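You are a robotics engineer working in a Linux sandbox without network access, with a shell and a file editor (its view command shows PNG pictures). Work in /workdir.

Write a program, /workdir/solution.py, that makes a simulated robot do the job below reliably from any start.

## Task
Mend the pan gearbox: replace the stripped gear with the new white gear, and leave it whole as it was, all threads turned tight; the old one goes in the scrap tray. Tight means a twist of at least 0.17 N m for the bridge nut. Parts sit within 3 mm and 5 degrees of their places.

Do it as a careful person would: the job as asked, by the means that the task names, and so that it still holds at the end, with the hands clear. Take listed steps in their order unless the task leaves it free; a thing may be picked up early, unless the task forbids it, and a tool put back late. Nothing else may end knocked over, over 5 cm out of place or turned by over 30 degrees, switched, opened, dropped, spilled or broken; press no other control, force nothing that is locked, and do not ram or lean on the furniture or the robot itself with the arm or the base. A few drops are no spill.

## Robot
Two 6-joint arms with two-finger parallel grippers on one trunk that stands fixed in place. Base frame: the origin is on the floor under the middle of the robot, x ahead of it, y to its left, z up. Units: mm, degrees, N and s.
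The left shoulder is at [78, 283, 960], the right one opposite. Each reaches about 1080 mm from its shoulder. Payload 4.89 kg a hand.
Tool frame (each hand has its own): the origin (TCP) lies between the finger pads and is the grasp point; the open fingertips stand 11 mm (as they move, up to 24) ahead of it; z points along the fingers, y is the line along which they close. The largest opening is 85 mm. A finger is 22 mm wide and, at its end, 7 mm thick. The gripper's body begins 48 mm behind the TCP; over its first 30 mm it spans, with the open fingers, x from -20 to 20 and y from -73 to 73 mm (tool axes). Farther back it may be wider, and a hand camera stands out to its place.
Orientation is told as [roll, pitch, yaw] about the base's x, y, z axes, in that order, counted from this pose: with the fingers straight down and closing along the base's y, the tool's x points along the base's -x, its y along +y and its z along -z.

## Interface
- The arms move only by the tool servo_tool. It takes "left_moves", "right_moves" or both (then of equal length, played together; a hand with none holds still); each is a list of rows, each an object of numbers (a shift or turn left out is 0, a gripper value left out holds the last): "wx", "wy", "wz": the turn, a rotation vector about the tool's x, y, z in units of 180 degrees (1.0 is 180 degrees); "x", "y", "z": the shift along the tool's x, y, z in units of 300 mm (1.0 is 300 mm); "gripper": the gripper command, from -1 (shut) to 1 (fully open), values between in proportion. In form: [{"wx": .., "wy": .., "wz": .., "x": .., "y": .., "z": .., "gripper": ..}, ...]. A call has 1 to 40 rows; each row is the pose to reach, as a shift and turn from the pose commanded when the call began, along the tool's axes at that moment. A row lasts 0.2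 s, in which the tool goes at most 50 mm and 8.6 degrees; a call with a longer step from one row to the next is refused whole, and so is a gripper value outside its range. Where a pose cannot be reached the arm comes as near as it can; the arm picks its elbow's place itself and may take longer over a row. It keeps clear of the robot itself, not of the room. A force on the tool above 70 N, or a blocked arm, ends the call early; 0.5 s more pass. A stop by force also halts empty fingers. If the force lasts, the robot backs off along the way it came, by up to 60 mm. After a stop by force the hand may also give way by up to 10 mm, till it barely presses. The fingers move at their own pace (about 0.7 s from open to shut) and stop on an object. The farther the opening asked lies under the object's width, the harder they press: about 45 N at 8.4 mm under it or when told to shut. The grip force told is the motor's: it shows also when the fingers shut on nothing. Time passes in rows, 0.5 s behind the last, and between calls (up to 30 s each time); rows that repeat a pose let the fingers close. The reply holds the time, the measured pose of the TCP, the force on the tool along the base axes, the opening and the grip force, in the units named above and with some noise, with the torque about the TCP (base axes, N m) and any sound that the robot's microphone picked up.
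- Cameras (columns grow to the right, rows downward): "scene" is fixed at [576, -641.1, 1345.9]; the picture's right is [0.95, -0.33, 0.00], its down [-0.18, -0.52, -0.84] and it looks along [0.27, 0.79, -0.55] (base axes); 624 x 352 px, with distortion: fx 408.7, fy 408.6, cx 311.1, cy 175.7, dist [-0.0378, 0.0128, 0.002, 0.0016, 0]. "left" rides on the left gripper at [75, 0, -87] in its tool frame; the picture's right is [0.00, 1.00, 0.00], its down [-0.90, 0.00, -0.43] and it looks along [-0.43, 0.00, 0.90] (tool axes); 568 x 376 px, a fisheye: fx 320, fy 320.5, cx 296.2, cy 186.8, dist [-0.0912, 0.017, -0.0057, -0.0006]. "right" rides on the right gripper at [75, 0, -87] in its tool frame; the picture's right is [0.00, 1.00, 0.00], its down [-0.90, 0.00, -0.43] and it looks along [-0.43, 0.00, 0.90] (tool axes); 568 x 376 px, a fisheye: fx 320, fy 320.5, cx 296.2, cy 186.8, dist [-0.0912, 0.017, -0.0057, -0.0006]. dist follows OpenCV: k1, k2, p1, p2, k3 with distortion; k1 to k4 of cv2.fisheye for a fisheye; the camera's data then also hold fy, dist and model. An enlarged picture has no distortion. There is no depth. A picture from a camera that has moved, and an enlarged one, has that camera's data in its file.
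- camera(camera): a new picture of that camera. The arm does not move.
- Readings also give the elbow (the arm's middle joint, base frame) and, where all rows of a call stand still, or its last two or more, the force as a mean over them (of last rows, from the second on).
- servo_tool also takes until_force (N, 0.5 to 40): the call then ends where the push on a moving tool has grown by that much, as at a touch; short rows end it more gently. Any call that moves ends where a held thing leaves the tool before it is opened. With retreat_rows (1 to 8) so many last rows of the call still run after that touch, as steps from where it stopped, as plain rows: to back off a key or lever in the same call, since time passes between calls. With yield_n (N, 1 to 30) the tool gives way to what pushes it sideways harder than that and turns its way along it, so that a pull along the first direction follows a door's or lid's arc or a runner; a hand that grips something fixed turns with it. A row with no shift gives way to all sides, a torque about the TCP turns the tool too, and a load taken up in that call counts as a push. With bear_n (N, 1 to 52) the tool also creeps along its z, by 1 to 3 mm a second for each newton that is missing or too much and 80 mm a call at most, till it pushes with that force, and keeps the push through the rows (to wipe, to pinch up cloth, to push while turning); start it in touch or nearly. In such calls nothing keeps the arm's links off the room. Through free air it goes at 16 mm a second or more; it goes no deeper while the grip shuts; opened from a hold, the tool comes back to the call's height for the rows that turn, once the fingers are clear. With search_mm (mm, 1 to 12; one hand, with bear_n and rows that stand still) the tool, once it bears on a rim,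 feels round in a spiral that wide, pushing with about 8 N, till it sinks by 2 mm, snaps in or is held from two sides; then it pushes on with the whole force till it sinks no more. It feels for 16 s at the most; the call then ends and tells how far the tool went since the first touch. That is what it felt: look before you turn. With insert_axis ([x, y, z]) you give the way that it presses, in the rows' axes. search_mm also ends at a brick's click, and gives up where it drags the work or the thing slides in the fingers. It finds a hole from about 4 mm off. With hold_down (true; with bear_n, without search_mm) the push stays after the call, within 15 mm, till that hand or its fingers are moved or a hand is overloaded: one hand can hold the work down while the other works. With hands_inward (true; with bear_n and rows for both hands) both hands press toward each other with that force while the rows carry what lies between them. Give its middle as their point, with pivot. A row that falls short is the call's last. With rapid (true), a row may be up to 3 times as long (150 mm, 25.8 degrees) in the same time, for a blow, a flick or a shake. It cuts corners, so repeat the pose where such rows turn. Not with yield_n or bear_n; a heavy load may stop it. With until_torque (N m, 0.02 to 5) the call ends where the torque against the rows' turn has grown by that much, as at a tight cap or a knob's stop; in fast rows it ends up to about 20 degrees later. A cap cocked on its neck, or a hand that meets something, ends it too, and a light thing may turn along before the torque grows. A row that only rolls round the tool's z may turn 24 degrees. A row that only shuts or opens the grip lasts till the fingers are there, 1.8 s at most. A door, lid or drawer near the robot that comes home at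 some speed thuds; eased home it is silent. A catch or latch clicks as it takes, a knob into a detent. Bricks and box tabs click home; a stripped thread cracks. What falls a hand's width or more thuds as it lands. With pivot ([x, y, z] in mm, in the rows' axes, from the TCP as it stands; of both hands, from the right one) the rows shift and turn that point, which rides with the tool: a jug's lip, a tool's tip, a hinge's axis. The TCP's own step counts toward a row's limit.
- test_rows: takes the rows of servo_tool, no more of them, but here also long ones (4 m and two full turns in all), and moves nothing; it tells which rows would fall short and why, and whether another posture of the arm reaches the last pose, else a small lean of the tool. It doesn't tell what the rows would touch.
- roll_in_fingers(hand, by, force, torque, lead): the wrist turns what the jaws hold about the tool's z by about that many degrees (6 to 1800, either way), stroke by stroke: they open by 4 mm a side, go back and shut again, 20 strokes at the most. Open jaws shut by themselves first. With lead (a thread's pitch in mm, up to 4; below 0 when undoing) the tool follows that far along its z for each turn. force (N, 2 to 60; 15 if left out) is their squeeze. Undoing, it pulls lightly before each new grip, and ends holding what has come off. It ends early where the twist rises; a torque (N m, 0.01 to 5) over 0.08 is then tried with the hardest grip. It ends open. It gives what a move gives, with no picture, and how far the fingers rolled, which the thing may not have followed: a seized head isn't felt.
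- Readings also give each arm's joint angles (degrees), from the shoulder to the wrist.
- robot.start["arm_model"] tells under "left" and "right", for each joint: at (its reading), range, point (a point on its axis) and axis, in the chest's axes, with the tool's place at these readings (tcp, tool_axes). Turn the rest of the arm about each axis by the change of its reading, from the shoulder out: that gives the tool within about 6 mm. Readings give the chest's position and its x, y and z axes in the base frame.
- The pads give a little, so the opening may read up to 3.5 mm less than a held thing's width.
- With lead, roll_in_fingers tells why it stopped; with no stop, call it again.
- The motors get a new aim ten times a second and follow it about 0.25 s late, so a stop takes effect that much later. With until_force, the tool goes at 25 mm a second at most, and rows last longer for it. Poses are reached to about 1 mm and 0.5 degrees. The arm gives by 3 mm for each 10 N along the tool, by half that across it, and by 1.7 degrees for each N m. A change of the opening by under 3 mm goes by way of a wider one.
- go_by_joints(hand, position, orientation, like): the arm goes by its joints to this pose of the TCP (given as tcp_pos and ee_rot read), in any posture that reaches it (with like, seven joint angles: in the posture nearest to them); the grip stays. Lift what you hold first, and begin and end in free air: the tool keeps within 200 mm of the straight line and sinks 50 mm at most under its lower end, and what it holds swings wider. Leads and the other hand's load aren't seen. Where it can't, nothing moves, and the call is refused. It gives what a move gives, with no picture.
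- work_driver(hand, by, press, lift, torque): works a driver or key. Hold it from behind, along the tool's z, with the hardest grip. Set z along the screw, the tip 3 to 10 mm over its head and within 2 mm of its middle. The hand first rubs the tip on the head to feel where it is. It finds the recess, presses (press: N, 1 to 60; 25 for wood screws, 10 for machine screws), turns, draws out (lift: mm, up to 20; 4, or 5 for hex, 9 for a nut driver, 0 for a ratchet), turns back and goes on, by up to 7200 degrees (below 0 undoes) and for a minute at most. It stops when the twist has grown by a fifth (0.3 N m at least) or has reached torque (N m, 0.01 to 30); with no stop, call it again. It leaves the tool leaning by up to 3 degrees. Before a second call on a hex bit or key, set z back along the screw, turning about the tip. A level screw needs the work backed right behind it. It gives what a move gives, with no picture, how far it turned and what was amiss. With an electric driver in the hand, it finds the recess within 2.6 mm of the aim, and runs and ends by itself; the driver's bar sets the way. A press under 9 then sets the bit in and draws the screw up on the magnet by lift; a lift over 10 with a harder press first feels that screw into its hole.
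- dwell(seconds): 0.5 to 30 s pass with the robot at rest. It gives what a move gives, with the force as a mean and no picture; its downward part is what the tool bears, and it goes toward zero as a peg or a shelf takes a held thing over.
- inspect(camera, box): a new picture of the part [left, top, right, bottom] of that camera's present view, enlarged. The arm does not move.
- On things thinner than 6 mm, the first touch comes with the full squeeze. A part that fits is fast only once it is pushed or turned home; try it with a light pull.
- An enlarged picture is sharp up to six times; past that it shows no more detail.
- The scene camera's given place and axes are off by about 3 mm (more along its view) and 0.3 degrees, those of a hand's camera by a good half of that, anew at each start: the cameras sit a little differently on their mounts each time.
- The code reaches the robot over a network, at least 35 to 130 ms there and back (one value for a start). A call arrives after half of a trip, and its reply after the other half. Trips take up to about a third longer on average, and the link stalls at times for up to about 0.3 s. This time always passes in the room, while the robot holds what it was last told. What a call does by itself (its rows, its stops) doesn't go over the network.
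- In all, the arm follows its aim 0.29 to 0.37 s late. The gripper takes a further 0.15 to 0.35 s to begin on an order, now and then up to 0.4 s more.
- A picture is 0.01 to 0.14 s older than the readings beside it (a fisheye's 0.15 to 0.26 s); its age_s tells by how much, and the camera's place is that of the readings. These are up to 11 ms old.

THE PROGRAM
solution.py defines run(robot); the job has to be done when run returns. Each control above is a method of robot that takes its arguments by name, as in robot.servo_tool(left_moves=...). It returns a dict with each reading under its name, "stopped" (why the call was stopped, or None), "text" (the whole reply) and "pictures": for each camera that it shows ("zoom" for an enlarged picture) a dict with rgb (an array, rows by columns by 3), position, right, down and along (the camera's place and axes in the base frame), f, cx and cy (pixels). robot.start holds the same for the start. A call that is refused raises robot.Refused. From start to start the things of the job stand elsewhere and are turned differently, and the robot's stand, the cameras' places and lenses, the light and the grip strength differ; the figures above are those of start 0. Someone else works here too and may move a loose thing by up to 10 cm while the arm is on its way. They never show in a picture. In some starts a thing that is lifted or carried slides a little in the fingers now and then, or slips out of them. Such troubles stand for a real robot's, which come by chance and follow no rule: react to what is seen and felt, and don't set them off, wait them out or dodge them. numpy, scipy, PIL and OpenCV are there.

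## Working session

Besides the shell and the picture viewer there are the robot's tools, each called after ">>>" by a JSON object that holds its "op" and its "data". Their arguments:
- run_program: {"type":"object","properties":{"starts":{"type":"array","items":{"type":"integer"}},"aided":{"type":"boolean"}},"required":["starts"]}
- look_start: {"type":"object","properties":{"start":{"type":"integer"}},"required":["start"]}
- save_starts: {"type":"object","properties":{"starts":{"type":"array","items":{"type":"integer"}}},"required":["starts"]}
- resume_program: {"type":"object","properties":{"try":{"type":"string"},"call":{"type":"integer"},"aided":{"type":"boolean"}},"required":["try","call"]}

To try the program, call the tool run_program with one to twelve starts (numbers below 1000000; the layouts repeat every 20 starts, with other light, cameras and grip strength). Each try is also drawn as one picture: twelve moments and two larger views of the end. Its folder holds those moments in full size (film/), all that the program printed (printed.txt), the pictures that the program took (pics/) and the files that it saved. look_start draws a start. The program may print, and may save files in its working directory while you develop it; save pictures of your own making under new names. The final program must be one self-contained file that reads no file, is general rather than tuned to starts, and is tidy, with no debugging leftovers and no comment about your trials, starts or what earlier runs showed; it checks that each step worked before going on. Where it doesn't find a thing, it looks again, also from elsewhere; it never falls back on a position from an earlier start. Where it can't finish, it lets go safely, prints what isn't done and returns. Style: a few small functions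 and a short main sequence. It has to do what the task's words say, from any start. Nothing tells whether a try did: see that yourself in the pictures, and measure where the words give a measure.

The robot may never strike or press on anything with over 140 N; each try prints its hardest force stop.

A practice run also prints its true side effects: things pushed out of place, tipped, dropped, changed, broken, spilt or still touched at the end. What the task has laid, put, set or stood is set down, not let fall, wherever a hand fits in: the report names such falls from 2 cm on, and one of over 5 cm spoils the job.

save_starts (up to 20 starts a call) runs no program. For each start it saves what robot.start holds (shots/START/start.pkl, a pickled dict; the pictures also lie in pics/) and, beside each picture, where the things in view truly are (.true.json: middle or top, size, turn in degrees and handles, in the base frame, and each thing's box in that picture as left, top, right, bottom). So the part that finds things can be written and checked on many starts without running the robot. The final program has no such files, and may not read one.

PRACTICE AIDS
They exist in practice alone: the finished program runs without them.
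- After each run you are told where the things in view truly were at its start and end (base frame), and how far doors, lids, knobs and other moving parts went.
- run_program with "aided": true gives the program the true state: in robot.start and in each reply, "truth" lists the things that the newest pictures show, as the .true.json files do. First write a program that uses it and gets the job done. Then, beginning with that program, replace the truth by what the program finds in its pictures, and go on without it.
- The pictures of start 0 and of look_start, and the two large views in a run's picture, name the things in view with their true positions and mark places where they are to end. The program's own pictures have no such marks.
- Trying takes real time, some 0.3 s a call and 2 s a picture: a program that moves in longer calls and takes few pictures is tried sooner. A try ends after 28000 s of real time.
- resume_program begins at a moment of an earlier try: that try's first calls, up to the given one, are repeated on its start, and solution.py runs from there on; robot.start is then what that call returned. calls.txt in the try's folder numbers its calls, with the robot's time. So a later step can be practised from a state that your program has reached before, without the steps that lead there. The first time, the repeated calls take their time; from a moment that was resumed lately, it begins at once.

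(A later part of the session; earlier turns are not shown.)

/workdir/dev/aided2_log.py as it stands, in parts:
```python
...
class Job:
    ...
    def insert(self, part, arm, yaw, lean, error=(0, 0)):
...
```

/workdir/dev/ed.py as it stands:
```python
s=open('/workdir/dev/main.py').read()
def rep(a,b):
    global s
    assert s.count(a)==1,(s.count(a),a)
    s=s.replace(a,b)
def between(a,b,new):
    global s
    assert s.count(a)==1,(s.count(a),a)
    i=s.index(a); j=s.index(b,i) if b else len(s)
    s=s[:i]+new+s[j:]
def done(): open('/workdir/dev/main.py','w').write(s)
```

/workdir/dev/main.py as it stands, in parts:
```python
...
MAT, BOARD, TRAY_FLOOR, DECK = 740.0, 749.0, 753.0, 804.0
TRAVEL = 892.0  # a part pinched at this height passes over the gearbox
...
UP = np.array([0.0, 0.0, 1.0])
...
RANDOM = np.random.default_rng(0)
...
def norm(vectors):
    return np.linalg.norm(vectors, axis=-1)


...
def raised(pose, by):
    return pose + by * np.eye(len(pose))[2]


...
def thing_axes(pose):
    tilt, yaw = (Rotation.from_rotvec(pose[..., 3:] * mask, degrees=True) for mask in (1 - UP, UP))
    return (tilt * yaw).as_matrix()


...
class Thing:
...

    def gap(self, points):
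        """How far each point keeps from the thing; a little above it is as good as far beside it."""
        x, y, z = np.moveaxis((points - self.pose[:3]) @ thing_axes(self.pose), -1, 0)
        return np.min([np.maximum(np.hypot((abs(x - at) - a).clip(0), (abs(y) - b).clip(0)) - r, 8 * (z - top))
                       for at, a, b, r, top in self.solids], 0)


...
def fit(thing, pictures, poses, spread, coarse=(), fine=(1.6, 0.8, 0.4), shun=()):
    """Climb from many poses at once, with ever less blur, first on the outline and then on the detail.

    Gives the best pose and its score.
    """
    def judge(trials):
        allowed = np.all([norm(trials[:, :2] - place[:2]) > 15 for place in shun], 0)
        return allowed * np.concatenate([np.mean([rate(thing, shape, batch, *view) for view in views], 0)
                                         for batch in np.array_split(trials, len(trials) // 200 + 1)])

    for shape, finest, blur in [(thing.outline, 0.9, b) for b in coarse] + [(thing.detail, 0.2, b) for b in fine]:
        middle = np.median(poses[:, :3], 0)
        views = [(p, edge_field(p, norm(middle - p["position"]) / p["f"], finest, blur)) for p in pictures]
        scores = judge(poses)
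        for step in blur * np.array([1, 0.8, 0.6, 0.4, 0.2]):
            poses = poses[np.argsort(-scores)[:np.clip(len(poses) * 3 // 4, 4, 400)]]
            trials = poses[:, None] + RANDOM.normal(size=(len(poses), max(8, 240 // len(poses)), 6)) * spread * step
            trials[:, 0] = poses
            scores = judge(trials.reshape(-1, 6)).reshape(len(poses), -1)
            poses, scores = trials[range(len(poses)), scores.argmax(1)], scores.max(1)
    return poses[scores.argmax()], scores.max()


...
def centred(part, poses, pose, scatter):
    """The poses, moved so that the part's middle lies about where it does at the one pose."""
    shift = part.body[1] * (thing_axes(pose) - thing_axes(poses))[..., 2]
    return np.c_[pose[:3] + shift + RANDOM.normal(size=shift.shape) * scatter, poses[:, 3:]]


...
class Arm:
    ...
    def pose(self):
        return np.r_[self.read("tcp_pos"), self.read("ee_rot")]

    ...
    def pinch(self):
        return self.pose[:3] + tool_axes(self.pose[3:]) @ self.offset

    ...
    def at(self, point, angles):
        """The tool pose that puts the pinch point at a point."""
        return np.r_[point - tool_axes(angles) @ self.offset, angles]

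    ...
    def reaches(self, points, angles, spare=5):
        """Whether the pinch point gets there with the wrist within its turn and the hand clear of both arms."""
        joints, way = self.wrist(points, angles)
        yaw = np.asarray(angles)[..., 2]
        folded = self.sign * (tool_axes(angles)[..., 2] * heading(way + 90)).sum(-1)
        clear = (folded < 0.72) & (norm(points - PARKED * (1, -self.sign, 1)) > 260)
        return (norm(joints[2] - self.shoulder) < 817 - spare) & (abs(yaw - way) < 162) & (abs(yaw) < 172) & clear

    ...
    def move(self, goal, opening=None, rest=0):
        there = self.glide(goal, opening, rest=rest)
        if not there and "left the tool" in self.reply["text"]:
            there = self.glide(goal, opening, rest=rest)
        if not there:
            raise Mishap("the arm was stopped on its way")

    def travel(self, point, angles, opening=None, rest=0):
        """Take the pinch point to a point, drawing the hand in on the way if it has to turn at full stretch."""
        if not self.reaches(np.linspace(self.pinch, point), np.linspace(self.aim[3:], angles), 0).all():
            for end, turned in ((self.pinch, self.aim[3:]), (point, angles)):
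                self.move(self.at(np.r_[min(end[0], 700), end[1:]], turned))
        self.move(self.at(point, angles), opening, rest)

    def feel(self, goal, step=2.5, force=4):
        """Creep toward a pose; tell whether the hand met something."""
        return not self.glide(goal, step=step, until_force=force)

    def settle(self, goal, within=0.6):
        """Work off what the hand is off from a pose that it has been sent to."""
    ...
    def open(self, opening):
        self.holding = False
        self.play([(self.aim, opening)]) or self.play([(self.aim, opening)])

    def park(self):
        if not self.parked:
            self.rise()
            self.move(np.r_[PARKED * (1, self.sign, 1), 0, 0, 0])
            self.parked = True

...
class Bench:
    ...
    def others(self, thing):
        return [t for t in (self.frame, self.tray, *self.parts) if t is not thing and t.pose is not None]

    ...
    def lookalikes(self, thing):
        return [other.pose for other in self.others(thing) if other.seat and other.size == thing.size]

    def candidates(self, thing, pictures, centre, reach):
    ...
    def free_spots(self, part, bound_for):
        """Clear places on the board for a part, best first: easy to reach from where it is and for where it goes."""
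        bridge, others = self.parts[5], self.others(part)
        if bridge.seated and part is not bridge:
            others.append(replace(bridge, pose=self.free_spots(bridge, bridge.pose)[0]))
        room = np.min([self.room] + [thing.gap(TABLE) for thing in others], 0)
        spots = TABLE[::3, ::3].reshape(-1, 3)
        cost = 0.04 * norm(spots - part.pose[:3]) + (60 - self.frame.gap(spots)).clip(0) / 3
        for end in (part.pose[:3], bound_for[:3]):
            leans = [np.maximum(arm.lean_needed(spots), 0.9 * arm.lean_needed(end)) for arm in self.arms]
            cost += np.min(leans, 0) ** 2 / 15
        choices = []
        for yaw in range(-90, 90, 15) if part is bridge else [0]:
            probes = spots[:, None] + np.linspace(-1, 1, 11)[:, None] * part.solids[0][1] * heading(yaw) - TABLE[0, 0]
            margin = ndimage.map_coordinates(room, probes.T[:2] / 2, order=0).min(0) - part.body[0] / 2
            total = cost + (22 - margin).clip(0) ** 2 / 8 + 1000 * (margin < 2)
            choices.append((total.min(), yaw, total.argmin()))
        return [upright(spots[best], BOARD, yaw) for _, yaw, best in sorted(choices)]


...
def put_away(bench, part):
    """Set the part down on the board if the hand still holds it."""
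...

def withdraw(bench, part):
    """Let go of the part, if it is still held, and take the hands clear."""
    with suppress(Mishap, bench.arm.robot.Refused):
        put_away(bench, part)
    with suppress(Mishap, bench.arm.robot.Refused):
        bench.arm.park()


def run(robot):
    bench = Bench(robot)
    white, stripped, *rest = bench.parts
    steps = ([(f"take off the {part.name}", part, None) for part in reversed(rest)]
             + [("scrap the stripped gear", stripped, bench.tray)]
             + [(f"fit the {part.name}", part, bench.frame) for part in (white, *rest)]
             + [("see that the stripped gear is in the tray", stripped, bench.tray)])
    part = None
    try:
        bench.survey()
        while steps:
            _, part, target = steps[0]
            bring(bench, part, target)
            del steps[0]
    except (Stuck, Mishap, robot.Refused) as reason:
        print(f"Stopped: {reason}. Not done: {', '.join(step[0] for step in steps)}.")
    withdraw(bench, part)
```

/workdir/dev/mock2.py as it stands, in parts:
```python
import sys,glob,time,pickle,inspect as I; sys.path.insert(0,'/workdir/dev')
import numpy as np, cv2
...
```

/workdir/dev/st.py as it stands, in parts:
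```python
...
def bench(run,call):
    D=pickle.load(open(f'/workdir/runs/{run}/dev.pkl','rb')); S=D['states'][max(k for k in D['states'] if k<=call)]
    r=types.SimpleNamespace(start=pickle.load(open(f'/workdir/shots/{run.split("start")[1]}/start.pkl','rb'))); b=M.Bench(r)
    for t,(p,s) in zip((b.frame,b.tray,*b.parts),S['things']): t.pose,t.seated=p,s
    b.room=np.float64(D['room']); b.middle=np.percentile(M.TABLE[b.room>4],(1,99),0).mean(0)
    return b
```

```bash
cd /workdir; grep -n -E "STEP|MISHAP|  examine|route|DROP|drop|candidates" runs/026_start89/log.txt | cut -c1-200 | head -90
```

```text
5:  lie 6 candidates<search turntable hub score 1.17 [860.7 -10.3 844.6   0.    0.  -89.8] err [-1.3 -0.3 -0.4] yaw -2.8 truetilt 0 2.4s
15:  examine 11 turntable hub score 1.18 [862.4  -9.4 845.    0.    0.  -87.3] err [0.4 0.6 0. ] yaw -0.3 truetilt 0 9.4s
16:  lie 11 candidates<search scrap tray score 1.00 [876.6 300.4 749.    0.    0.   88. ] err [-1.4 -0.6  0. ] yaw -0.0 truetilt 0 1.7s
20:  examine 15 scrap tray score 1.19 [877.1 302.2 749.    0.    0.   88. ] err [-0.9  1.2  0. ] yaw -0.0 truetilt 0 0.5s
21:  lie 15 candidates<search white gear score 0.46 [ 666.2 -270.8  744.8    0.     0.   -11.7] err [-255.8 -133.8   -4.2] yaw -27.7 truetilt 0 4.4s
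30:  examine 20 white gear score 0.24 [ 644.8 -260.9  742.     5.7   80.8  -93.5] err [-268.3 -124.5  -14.6] yaw 10.5 truetilt 0 11.3s
31:  lie 20 candidates<search white gear score 0.66 [ 871.   266.6  770.9    5.6  -35.7 -106.4] err [-56.3 402.7  20.2] yaw -2.4 truetilt 0 4.2s
40:  examine 25 white gear score 0.20 [ 862.4  244.4  774.3  -91.3   18.5 -172.3] err [-57.8 390.2  15.8] yaw -8.3 truetilt 0 10.9s
41:  lie 25 candidates<search white gear score 0.54 [935.6 398.3 776.6  91.   -6.2  61.7] err [ 13.  526.3  18.4] yaw -14.3 truetilt 0 4.2s
49:  examine 29 white gear score 0.18 [927.5 378.  771.  -56.7  -1.2  61.6] err [  5.3 522.5  17.9] yaw -14.4 truetilt 0 14.2s
50:  lie 29 candidates<search white gear score 0.55 [848.6 266.4 773.8 -30.6 148.4  43.5] err [-69.2 404.3   7.9] yaw 27.5 truetilt 0 5.3s
58:  examine 33 white gear score 0.27 [ 848.6  276.5  760.2   -2.7 -101.3  148.1] err [-82.2 413.8   0.5] yaw 12.1 truetilt 0 14.4s
60:  lie 35 candidates<sweep white gear score 0.36 [ 823.3   96.3  803.2    0.     0.  -169.5] err [-98.7 233.3  54.2] yaw -5.5 truetilt 0 2.3s
68:  examine 39 white gear score 0.15 [818.8 102.3 825.7  82.3 143.6 -90.9] err [-101.3  238.2   59. ] yaw 13.1 truetilt 0 11.0s
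69:  lie 39 candidates<sweep white gear score 0.43 [778.7  25.8 759.3   1.4 -25.5 -66.2] err [-147.2  162.6    9.4] yaw -22.2 truetilt 0 1.8s
77:  examine 43 white gear score 0.17 [ 790.8   25.3  771.    28.9 -158.2  199.9] err [-134.1  161.8    4.5] yaw 3.9 truetilt 0 16.5s
78:  lie 43 candidates<sweep white gear score 0.40 [ 810.8   41.8  773.7    6.9 -102.   107. ] err [-119.9  178.3   13.8] yaw -29.0 truetilt 0 2.9s
86:  examine 47 white gear score 0.29 [ 809.6   37.3  769.5    2.3 -102.   149. ] err [-121.2  174.1    9.7] yaw 13.0 truetilt 0 13.0s
87:  lie 47 candidates<sweep white gear score 0.43 [773.   26.1 772.1  48.4 144.2 151.2] err [-145.   161.8    6.2] yaw 15.2 truetilt 0 2.3s
95:  examine 51 white gear score 0.23 [ 789.5   35.6  777.5  -27.8 -149.   197. ] err [-136.8  173.4   11.6] yaw 1.0 truetilt 0 15.6s
97:  lie 53 candidates<sweep white gear score 0.48 [ 680.    93.5  746.2    0.     0.  -105.6] err [-242.   230.5   -2.8] yaw -1.6 truetilt 0 2.3s
105:  examine 57 white gear score 0.19 [689.4  95.  753.9 -82.5   2.3  -6.7] err [-232.3  240.9   -2.9] yaw -22.7 truetilt 0 15.3s
106:  lie 57 candidates<sweep white gear score 0.60 [682.  137.5 753.5  10.3  -2.4 123.7] err [-240.3  272.9    4.4] yaw -12.3 truetilt 0 3.3s
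114:  examine 61 white gear score 0.12 [ 681.5  114.   760.5  -27.5  167.7 -270.3] err [-238.9  251.3   -6.4] yaw 13.7 truetilt 0 13.2s
115:  lie 61 candidates<sweep white gear score 0.57 [703.4  97.4 780.1 -84.3   5.2  85.8] err [-218.   243.3   23. ] yaw 9.8 truetilt 0 1.8s
123:  examine 65 white gear score 0.26 [694.9 111.7 767.7  70.   -7.6 271.4] err [-228.   240.3   12.7] yaw 15.4 truetilt 0 12.7s
124:  lie 65 candidates<sweep white gear score 0.63 [ 681.3  134.8  767.7  185.7  -41.8 -149.5] err [-240.3  273.4    0.9] yaw 14.5 truetilt 0 2.6s
132:  examine 69 white gear score 0.19 [678.6 114.3 771.  -95.3   9.3 -11.7] err [-242.6  260.2   12.1] yaw -27.7 truetilt 0 13.7s
134:  lie 71 candidates<sweep white gear score 0.59 [ 564.  -199.3  748.5    0.     0.   -88.9] err [-358.   -62.3   -0.5] yaw 15.1 truetilt 0 1.7s
143:  examine 76 white gear score 0.19 [ 566.7 -178.7  749.1   -1.5 -101.9  120.8] err [-364.1  -41.6  -10.7] yaw -15.2 truetilt 0 13.1s
144:  lie 76 candidates<sweep white gear score 0.77 [ 564.5 -200.7  749.6  -18.4   -5.5  -23.5] err [-358.3  -60.9    0.1] yaw 20.5 truetilt 0 2.7s
152:  examine 80 white gear score 0.29 [ 567.7 -191.3  747.9    1.1 -101.6  -24.1] err [-363.1  -54.4  -12. ] yaw 19.9 truetilt 0 13.9s
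153:  lie 80 candidates<sweep white gear score 0.51 [832.1 -53.  825.6  43.   80.4 141. ] err [-82.   79.7  67.5] yaw 5.0 truetilt 0 2.8s
161:  examine 84 white gear score 0.21 [850.7 -65.6 814.3  -6.8  19.7 -44. ] err [-68.2  72.4  64.7] yaw 0.0 truetilt 0 14.9s
162:  lie 84 candidates<sweep white gear score 0.78 [ 564.   -75.9  763.8  -69.3 -162.5  157.7] err [-358.5   61.3   -3.2] yaw 21.7 truetilt 0 3.0s
170:  examine 88 white gear score 0.31 [ 563.3  -86.5  755.8   -0.7 -101.6  153.8] err [-367.5   50.5   -4. ] yaw 17.8 truetilt 0 14.2s
173:  lie 91 candidates<sweep white gear score 0.42 [857.1 269.5 749.7   0.    0.  116.4] err [-64.9 406.5   0.7] yaw -19.6 truetilt 0 2.5s
181:  examine 95 white gear score 0.27 [ 840.8  285.3  750.2    1.4   97.6 -358.4] err [-72.3 422.2  -9. ] yaw -14.4 truetilt 0 14.9s
182:  lie 95 candidates<sweep white gear score 0.75 [ 854.4  267.2  762.8   11.5  -46.9 -160.7] err [-74.1 402.6  10.8] yaw 3.3 truetilt 0 2.6s
190:  examine 99 white gear score 0.29 [ 845.2  279.   769.2   -2.4 -100.2   21. ] err [-85.6 416.2   9.6] yaw 5.0 truetilt 0 14.0s
191:  lie 99 candidates<sweep white gear score 0.65 [842.3 255.7 775.6 -48.  -42.3  53.7] err [-85.  398.8  21.5] yaw -22.3 truetilt 0 2.8s
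199:  examine 103 white gear score 0.23 [862.  252.3 790.5  96.5 -11.6 352.6] err [-61.  380.4  31.4] yaw -23.4 truetilt 0 13.8s
200:  lie 103 candidates<sweep white gear score 0.68 [847.4 251.2 768.6 -28.6 128.4 176.8] err [-68.  389.7   4.7] yaw -19.2 truetilt 0 2.7s
208:  examine 107 white gear score 0.25 [862.7 246.  781.5 -96.4  -3.4  89.1] err [-59.6 391.9  22.5] yaw 13.1 truetilt 0 15.3s
210:  lie 109 candidates<sweep white gear score 1.66 [ 924.6 -137.7  743.6    0.     0.    76.3] err [ 2.6 -0.7 -5.4] yaw 0.3 truetilt 0 3.0s
220:  examine 114 white gear score 1.28 [ 922.3 -136.1  749.     0.     0.    75.8] err [0.3 0.9 0. ] yaw -0.2 truetilt 0 13.5s
221:== STEP 0 call 114 turntable hub None
222:= route turntable hub [857.9 -10.5 845.    0.    0.  -87. ] -> [736.  40. 749.   0.   0. -90.] right [0. 0. 3.] [0. 0. 0.]
232:!! DROP
235:!! MISHAP carry Mishap('it is not in the fingers')
243:  examine 129 turntable hub score 0.04 [864.   -8.1 846.3 136.2   3.5  43.7] err [-132.9   -1.6   92.5] yaw 17.7 truetilt 180 8.2s
245:  lie 131 candidates<sweep turntable hub score 0.25 [ 901.4  -17.   849.2    0.     0.  -154.7] err [-95.6  -5.  109.2] yaw -0.7 truetilt 180 1.6s
246:  lie 131 candidates<sweep turntable hub score 0.28 [893.3 -18.3 852.7 -51.4  -1.9  -3.4] err [-103.9   -0.1  109.7] yaw 15.6 truetilt 180 1.6s
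247:  lie 131 candidates<sweep turntable hub score 0.36 [897.7  -2.9 856.1  31.7  82.3  -2.7] err [-91.9   6.3 108.4] yaw 16.3 truetilt 180 1.1s
255:  examine 135 turntable hub score 0.08 [901.2   9.1 845.7  -9.   93.4 125.6] err [-87.9  21.9  97.2] yaw 9.6 truetilt 180 8.2s
256:  lie 135 candidates<sweep turntable hub score 0.31 [897.5  -3.8 861.2  38.6  91.1 181.4] err [-92.2   5.1 112. ] yaw 20.4 truetilt 180 1.5s
264:  examine 139 turntable hub score 0.08 [ 916.1   -0.1  830.6  -46.    17.3 -103.1] err [-78.8  17.6  87.8] yaw 5.9 truetilt 180 9.1s
266:  lie 141 candidates<sweep turntable hub score 1.24 [986.5 -12.1 745.1   0.    0.   60.3] err [-10.5  -0.1   5.1] yaw -10.7 truetilt 180 1.4s
275:  examine 146 turntable hub score 1.27 [ 996.6  -11.9  756.5  150.3  -98.1 -136.8] err [-0.4  0.1  0.5] yaw 17.2 truetilt 180 8.8s
276:== STEP 1 call 146 bridge nut None
277:= route bridge nut [864.1 -63.9 844.    0.    0.  -86.4] -> [ 862. -146.  749.    0.    0.  -90.] right [0.  0.  3.6] [0. 0. 0.]
326:== STEP 2 call 194 bridge nut None
327:= route bridge nut [853.4 106.  844.    0.    0.  -86. ] -> [856. 190. 749.   0.   0. -90.] left [0. 0. 4.] [0. 0. 0.]
375:== STEP 3 call 241 bridge None
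376:= route bridge [861.   21.5 839.    0.    0.  -87.1] -> [748. -56. 749.   0.   0.  75.] left [  0.    0.  -87.1] [ 0.  0. 75.]
392:== STEP 4 call 256 output gear None
393:= route output gear [862.5  -9.4 824.    0.    0.  -87.1] -> [ 802. -146.  749.    0.    0.    0.] left [  0.  -15.  -87.1] [  0. -15.   0.]
409:== STEP 5 call 271 black gear None
410:= route black gear [860.8  24.1 815.    0.    0.  -87.1] -> [712.  46. 749.   0.   0. -30.] left [  0.    0.  -57.1] [0. 0. 0.]
423:!! DROP
426:!! MISHAP carry Mishap('it is not in the fingers')
428:  lie 287 candidates<sweep black gear score 1.45 [ 709.6   46.4  755.2    0.     0.  -103.1] err [-3.4  0.4  6.2] yaw -0.1 truetilt 0 1.8s
437:  examine 291 black gear score 1.08 [712.4  46.5 749.    0.    0.  137.1] err [-0.6  0.5  0. ] yaw 0.1 truetilt 0 12.6s
438:== STEP 6 call 291 spacer collar None
439:= route spacer collar [859.1  57.7 824.    0.    0.  -87.1] -> [808. 184. 749.   0.   0. -15.] left [  0.    0.  -72.1] [0. 0. 0.]
454:== STEP 7 call 305 stripped gear scrap tray
455:= route stripped gear [859.2  57.9 806.    0.    0.  -87.1] -> [877.1 302.2 753.    0.    0.    0. ] left [  0.    0.  -57.1] [0. 0. 0.]
473:== STEP 8 call 322 white gear gearbox
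474:= route white gear [ 922.3 -136.1  749.     0.     0.    75.8] -> [859.1  58.1 806.    0.    0.  -87.1] right [  0.  -15.  -14.2] [  0.  -15.   62.9]
494:== STEP 9 call 341 spacer collar gearbox
495:= route spacer collar [808.  183.4 749.    0.    0.  -13.3] -> [859.1  58.1 824.    0.    0.  -87.1] left [0.  0.  1.7] [  0.    0.  -72.1]
509:!! DROP
512:!! MISHAP carry Mishap('it is not in the fingers')
514:  lie 358 candidates<sweep spacer collar score 0.46 [ 827.    85.7  820.6    0.     0.  -149.8] err [-10.   -2.3  17.9] yaw -5.8 truetilt 90 2.5s
520:  examine 362 spacer collar score 0.86 [829.7  91.2 810.8  37.4  83.  -95.8] err [-0.6  0.2  0.7] yaw 3.2 truetilt 90 7.0s
521:= route spacer collar [829.7  91.2 810.8  37.4  83.  -95.8] -> [ 742.   130.   749.     0.     0.  -341.5] right [  0.   45.  155.7] [  0.  60. -90.]
534:!! MISHAP carry Mishap('it is out of reach')
537:!! MISHAP recover Mishap('it is out of reach')
540:!! MISHAP recover Mishap('it is out of reach')
543:!! MISHAP recover Mishap('it is out of reach')
```

```bash
cd /workdir; grep -n -E "STEP|MISHAP|  examine|route|DROP|drop" runs/026_start75/log.txt | cut -c1-180 | sed -n 14,50p
```

```text
218:!! MISHAP carry Mishap('it is not in the fingers')
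239:  examine 201 bridge nut score 0.20 [ 889.1    0.3  800.1   23.8   28.7 -304.8] err [-24.7 190.6  49.6] yaw -5.8 truetilt 0 11.1s
248:  examine 205 bridge nut score 0.21 [889.2   2.  811.4  87.5  74.1 120.6] err [-23.7 190.1  52.5] yaw -0.4 truetilt 0 10.3s
257:  examine 209 bridge nut score 0.20 [896.8  -3.3 789.7  24.   26.8  74.4] err [-17.1 187.   39.3] yaw -1.6 truetilt 0 9.7s
270:  examine 215 bridge nut score 0.47 [ 904.7 -202.3  772.3   -9.8    9.9  -95.3] err [-11.1  -8.1  23.1] yaw -6.3 truetilt 0 13.0s
281:  examine 219 bridge nut score 0.48 [ 904.4 -202.3  772.9   -9.3    8.7   99.1] err [-11.5  -8.2  23.7] yaw -6.9 truetilt 0 12.8s
292:  examine 223 bridge nut score 0.47 [ 904.5 -201.9  772.3  -10.6    9.2  -18.7] err [-11.4  -7.7  23.1] yaw -4.7 truetilt 0 13.0s
303:  examine 229 bridge nut score 0.25 [939.2 -14.6 736.5  47.6 -57.3 -74.2] err [ 17.  174.1 -17.7] yaw -0.2 truetilt 0 10.9s
312:  examine 233 bridge nut score 0.22 [934.1 -24.5 732.4 -76.9   6.1 159.4] err [ 17.6 175.3 -22. ] yaw -6.6 truetilt 0 10.7s
321:  examine 237 bridge nut score 0.20 [921.6 -10.2 745.8  32.4  27.   11.6] err [  7.6 179.2  -5. ] yaw -4.4 truetilt 0 11.9s
332:  examine 243 bridge nut score 0.55 [ 929.6 -201.8  740.8  -22.9  -34.6  153. ] err [  8.7  -6.3 -10. ] yaw 2.0 truetilt 0 10.3s
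343:  examine 247 bridge nut score 0.46 [ 904.2 -184.3  774.3    9.3    7.1   94.8] err [-11.9   7.6  25.2] yaw 3.8 truetilt 0 13.6s
352:  examine 251 bridge nut score 0.57 [ 929.4 -201.7  737.8  -20.4  -27.8  117.9] err [  9.2  -6.3 -12.4] yaw -3.1 truetilt 0 10.7s
378:  examine 263 bridge nut score 0.50 [ 905.2 -203.2  771.6   -9.3    6.5   25. ] err [-11.   -9.1  22.5] yaw -6.0 truetilt 0 13.3s
391:  examine 269 bridge nut score 0.60 [ 930.7 -199.2  747.1  -16.8  -46.7 -121. ] err [ 8.7 -4.4 -4.4] yaw -2.0 truetilt 0 10.9s
392:== STEP 3 call 269 bridge None
393:= route bridge [ 859.8  -62.5  839.     0.     0.  -120.4] -> [ 784. -212.  749.    0.    0. -225.] right [ 0.   0.  59.6] [  0.   0. -45.]
409:== STEP 4 call 284 output gear None
410:= route output gear [ 844.   -88.6  824.     0.     0.  -120.4] -> [ 730. -248.  749.    0.    0. -180.] right [ 0.   0.  59.6] [0. 0. 0.]
420:!! MISHAP carry Mishap('it is not in the fingers')
429:  examine 297 output gear score 1.37 [844.6 -89.1 824.    0.    0.   -1. ] err [ 0.6 -0.1  0.4] yaw -0.0 truetilt 0 13.9s
430:= route output gear [844.6 -89.1 824.    0.    0.   -1. ] -> [ 730. -248.  749.    0.    0.  -45.] right [ 0.  0. 59.] [ 0.  0. 15.]
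446:== STEP 5 call 312 black gear None
447:= route black gear [ 860.9  -59.9  815.     0.     0.  -120.4] -> [ 742.   82.  749.    0.    0. -150.] right [ 0.   0.  29.6] [0. 0. 0.]
457:!! DROP
460:!! MISHAP carry Mishap('it is not in the fingers')
471:  examine 329 black gear score 1.14 [ 736.4   85.9  749.     0.     0.  -135.5] err [ 1.4 -1.1  0. ] yaw -0.5 truetilt 0 12.3s
472:== STEP 6 call 329 spacer collar None
473:= route spacer collar [ 878.1  -30.8  824.     0.     0.  -120.4] -> [ 790.   52.  749.    0.    0. -150.] right [  0.  -15.   29.6] [  0. -15.   0.]
489:== STEP 7 call 344 stripped gear scrap tray
490:= route stripped gear [ 878.2  -30.7  806.     0.     0.  -120.4] -> [834.2 148.9 753.    0.    0.    0. ] right [  0.  -15.   29.6] [  0. -15.  15.]
512:== STEP 8 call 365 white gear gearbox
513:= route white gear [ 920.  -279.6  749.     0.     0.  -165.9] -> [ 878.   -30.5  806.     0.     0.  -120.4] right [  0.  -15.  -15.9] [  0.  -15.   29.6]
535:== STEP 9 call 386 spacer collar gearbox
536:= route spacer collar [ 790.    52.4  749.     0.     0.  -140.1] -> [ 878.   -30.5  824.     0.     0.  -120.4] right [  0.  -15.   -5.1] [  0.  -15.   74.6]
561:== STEP 10 call 410 black gear gearbox
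562:= route black gear [ 736.4   85.9  749.     0.     0.  -135.5] -> [ 861.   -59.4  815.     0.     0.  -120.4] right [ 0.   0.  14.5] [ 0.   0.  29.6]
```

```bash
cd /workdir/dev; cat > /tmp/e1.py <<'EOF'
import sys; sys.path.insert(0,'/workdir/dev')
from ed import *
between('''    def travel(self, point, angles''','''    def feel(self''','''    def travel(self, point, angles, opening=None, rest=0):
        """Take the pinch point to a point; a hand that cannot turn on the way turns nearer to its shoulder."""
        turn = np.linspace(self.aim[3:], angles)
        if not self.reaches(np.linspace(self.pinch, point), turn, 0).all():
            places = np.linspace((self.pinch + point) / 2, (650, 250 * self.sign, 0), 12)
            places[:, 2] = max(self.pinch[2], point[2])
            place = np.r_[places[self.reaches(places[:, None], turn, 10).all(1)], places[-1:]][0]
            for turned in turn[[0, -1]]:
                self.move(self.at(place, turned))
        self.move(self.at(point, angles), opening, rest)

''')
rep('''    def gap(self, points):''','''    def middle(self, pose):
        return pose[..., :3] + self.body[1] * thing_axes(pose)[..., 2]

    def gap(self, points):''')
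rep('''        allowed = np.all([norm(trials[:, :2] - place[:2]) > 15 for place in shun], 0)
''','''        allowed = norm((thing.middle(trials)[:, None] - shun)[..., :2]).min(1) > 19 if shun else 1
''')
rep('''    Gives the best pose and its score.
''','''    Gives the best pose, away from the places to shun, and its score.
''')
rep('''    shift = part.body[1] * (thing_axes(pose) - thing_axes(poses))[..., 2]
    return np.c_[pose[:3] + shift + RANDOM.normal(size=shift.shape) * scatter, poses[:, 3:]]
''','''    shift = part.middle(pose) - part.middle(poses)
    return np.c_[poses[:, :3] + shift + RANDOM.normal(size=shift.shape) * scatter, poses[:, 3:]]
''')
rep('''        return [other.pose for other in self.others(thing) if other.seat and other.size == thing.size]
''','''        return [other.middle(other.pose) for other in self.others(thing) if other.seat and other.size == thing.size]
''')
rep('''        choices = []
        for yaw in range(-90, 90, 15) if part is bridge else [0]:
''','''        if self.arm.holding:
            cost += 500 * ~self.arm.reaches(spots + (TRAVEL - BOARD) * UP, self.arm.aim[3:], 15)
        choices = []
        for yaw in range(-90, 90, 15) if part is bridge else [0]:
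''')
between('''def withdraw(bench, part):''','''def run(robot)''','''def withdraw(bench, part):
    """Set the part down if it is still held, on a free spot or else right below, and take the hands clear."""
    arm = bench.arm
    with suppress(Mishap, arm.robot.Refused):
        put_away(bench, part)
    with suppress(Mishap, arm.robot.Refused):
        if arm.holding and arm.feel(raised(arm.aim, MAT - arm.pinch[2]), 5):
            arm.open(part.body[0] + 12)
    with suppress(Mishap, arm.robot.Refused):
        arm.park()


''')
done()
EOF
python /tmp/e1.py && awk 'length>120' main.py; time ./two mock2.py 1 4 13 2>&1 | tail -20
```

```text
Traceback (most recent call last):
Traceback (most recent call last):
  File "/workdir/dev/mock2.py", line 54, in <module>
    for n in list(map(int,sys.argv[2:]))[int(sys.argv[1])::2]: go(n)
                                                               ~~^^^
  File "/workdir/dev/mock2.py", line 19, in go
    m=Mk(n); T=truths(n); T.setdefault('scrap tray',dict(centre=TR.get(n,(870,300)),yaw=88))
  File "/workdir/dev/mock.py", line 9, in __init__
    s.n=n; s.start=pickle.load(open(f'shots/{n}/start.pkl','rb'))
                               ~~~~^^^^^^^^^^^^^^^^^^^^^^^^^^^^^
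FileNotFoundError: [Errno 2] No such file or directory: 'shots/4/start.pkl'
  File "/workdir/dev/mock2.py", line 54, in <module>
    for n in list(map(int,sys.argv[2:]))[int(sys.argv[1])::2]: go(n)
                                                               ~~^^^
  File "/workdir/dev/mock2.py", line 19, in go
    m=Mk(n); T=truths(n); T.setdefault('scrap tray',dict(centre=TR.get(n,(870,300)),yaw=88))
  File "/workdir/dev/mock.py", line 9, in __init__
    s.n=n; s.start=pickle.load(open(f'shots/{n}/start.pkl','rb'))
                               ~~~~^^^^^^^^^^^^^^^^^^^^^^^^^^^^^
FileNotFoundError: [Errno 2] No such file or directory: 'shots/1/start.pkl'
real	0m1.944s
user	0m1.430s
sys	0m0.315s
```

>>> {"op": "save_starts", "data": {"starts": [89]}}

```text
shots/89: start.pkl, pics/000_scene.true.json, pics/000_right.true.json, pics/000_left.true.json
```

>>> {"op": "save_starts", "data": {"starts": [1,4,13,89]}}

```text
shots/1: start.pkl, pics/000_scene.true.json, pics/000_right.true.json, pics/000_left.true.json
shots/4: start.pkl, pics/000_scene.true.json, pics/000_right.true.json, pics/000_left.true.json
shots/13: start.pkl, pics/000_scene.true.json, pics/000_right.true.json, pics/000_left.true.json
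shots/89: start.pkl, pics/000_scene.true.json, pics/000_right.true.json, pics/000_left.true.json
```

```bash
cd /workdir/dev; ls ../shots; time ./two mock2.py 1 4 13 2>&1 | tail -20 | cut -c1-250; cd ..; dev/res 026_start89 356 1 835,88; tail -5 solution.py
```

```text
0
1
10
11
12
13
14
15
16
17
18
19
2
24
25
29
3
30
35
37
4
42
5
6
61
68
69
7
72
77
8
84
89
9
Traceback (most recent call last):
  File "/workdir/dev/mock2.py", line 54, in <module>
    for n in list(map(int,sys.argv[2:]))[int(sys.argv[1])::2]: go(n)
                                                               ~~^^^
  File "/workdir/dev/mock2.py", line 19, in go
    m=Mk(n); T=truths(n); T.setdefault('scrap tray',dict(centre=TR.get(n,(870,300)),yaw=88))
  File "/workdir/dev/mock.py", line 9, in __init__
    s.n=n; s.start=pickle.load(open(f'shots/{n}/start.pkl','rb'))
                               ~~~~^^^^^^^^^^^^^^^^^^^^^^^^^^^^^
FileNotFoundError: [Errno 2] No such file or directory: 'shots/1/start.pkl'
Traceback (most recent call last):
  File "/workdir/dev/mock2.py", line 54, in <module>
    for n in list(map(int,sys.argv[2:]))[int(sys.argv[1])::2]: go(n)
                                                               ~~^^^
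  File "/workdir/dev/mock2.py", line 19, in go
    m=Mk(n); T=truths(n); T.setdefault('scrap tray',dict(centre=TR.get(n,(870,300)),yaw=88))
  File "/workdir/dev/mock.py", line 9, in __init__
    s.n=n; s.start=pickle.load(open(f'shots/{n}/start.pkl','rb'))
                               ~~~~^^^^^^^^^^^^^^^^^^^^^^^^^^^^^
FileNotFoundError: [Errno 2] No such file or directory: 'shots/4/start.pkl'
    white, stripped, *rest = b.parts
    steps = ([(p, None) for p in reversed(rest)] + [(stripped, b.tray)] + [(p, b.frame) for p in (white, *rest)])[S["step"]:][:1]
    _S["step0"] = S["step"]
    b.search(steps[0][0], np.array([835,88, 749.0]))
    for p, t in steps: bring(b, p, t)
real	0m0.879s
user	0m1.140s
sys	0m0.198s
```

```bash
cd /workdir; time dev/two mock2.py 1 4 13 2>&1 | tail -20 | cut -c1-250
```

```text
1 368 722 0.9 hub:l nut:l nut:l bri:l out:l bla:l col:l str:l(-8) whi:r-15/-15 whi:l col:l bla:l out:l bri:l nut:l nut:l hub:l
13 372 718 0.8 hub:r nut:r nut:l bri:r out:r bla:r col:l str:l(-8) whi:r-15/-30 whi:r col:l bla:l out:r bri:r nut:l nut:r hub:r
4 569 1030 0.9 hub:r nut:r nut:r15/15 bri:r out:r-15/-15 bla:r-15/-15 col:r str:l-30/-30(-8) whi:r-15/-15 col:r bla:r-15/-15 out:r-15/-15 bri:r nut:r15/15 nut:r hub:r
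real	0m24.623s
user	0m35.876s
sys	0m0.627s
```

>>> {"op": "resume_program", "data": {"try": "026_start89", "call": 356, "aided": true}}

```text
start 89: the program ran to its end; ended at 1217 s after 99 calls; force stops 0; side effects: none; picture: runs/029_start89/film.png
truly, at the start (base frame, mm): gearbox frame middle [861.0, 21.0, 800.0], turned -87.0 degrees; white gear middle [922.0, -137.0, 758.0], turned 76.0 degrees; black gear middle [861.0, 24.0, 824.0], turned -87.0 degrees; output gear middle [862.0, -10.0, 838.0], turned -87.0 degrees; gearbox bridge middle [861.0, 21.0, 842.0], turned -87.0 degrees; bridge nut middle [857.0, 106.0, 851.0], turned -87.0 degrees; bridge nut middle [865.0, -64.0, 851.0], turned -87.0 degrees; turntable hub middle [862.0, -10.0, 853.0], turned -87.0 degrees; stripped gear middle [859.0, 58.0, 815.0], turned -87.0 degrees; scrap top [878.0, 301.0, 753.0], turned -92.0 degrees
truly, at the end (base frame, mm): gearbox frame middle [861.0, 21.0, 800.0], turned -87.0 degrees; white gear middle [859.0, 58.0, 815.0], turned 152.0 degrees; spacer collar middle [859.0, 58.0, 831.0], turned 13.0 degrees; black gear middle [713.0, 46.0, 758.0], turned -43.0 degrees; output gear middle [802.0, -147.0, 763.0], turned 0.0 degrees; gearbox bridge middle [748.0, -56.0, 751.0], turned 75.0 degrees; bridge nut middle [856.0, 189.0, 756.0], turned 171.0 degrees; bridge nut middle [863.0, -146.0, 756.0], turned 149.0 degrees; turntable hub middle [997.0, -12.0, 748.0], turned -64.0 degrees; stripped gear middle [878.0, 302.0, 762.0], turned -31.0 degrees; scrap top [878.0, 301.0, 753.0], turned -92.0 degrees; gearbox project board middle [805.0, 49.0, 748.0], turned -92.0 degrees; scrap tray middle [878.0, 301.0, 759.0],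 turned -92.0 degrees; leaflet middle [1136.0, 59.0, 873.0], turned -97.0 degrees
15 carry spacer collar - it is not in the fingers
31 carry spacer collar - it is not in the fingers
calls 99 time 1217.4
```

```bash
cd /workdir; cp dev/main.py dev/main_030.py; cp dev/main.py solution.py; python -m pyflakes solution.py 2>&1 | head; awk 'length>120' solution.py
```

```text
python3.13: No module named pyflakes
```

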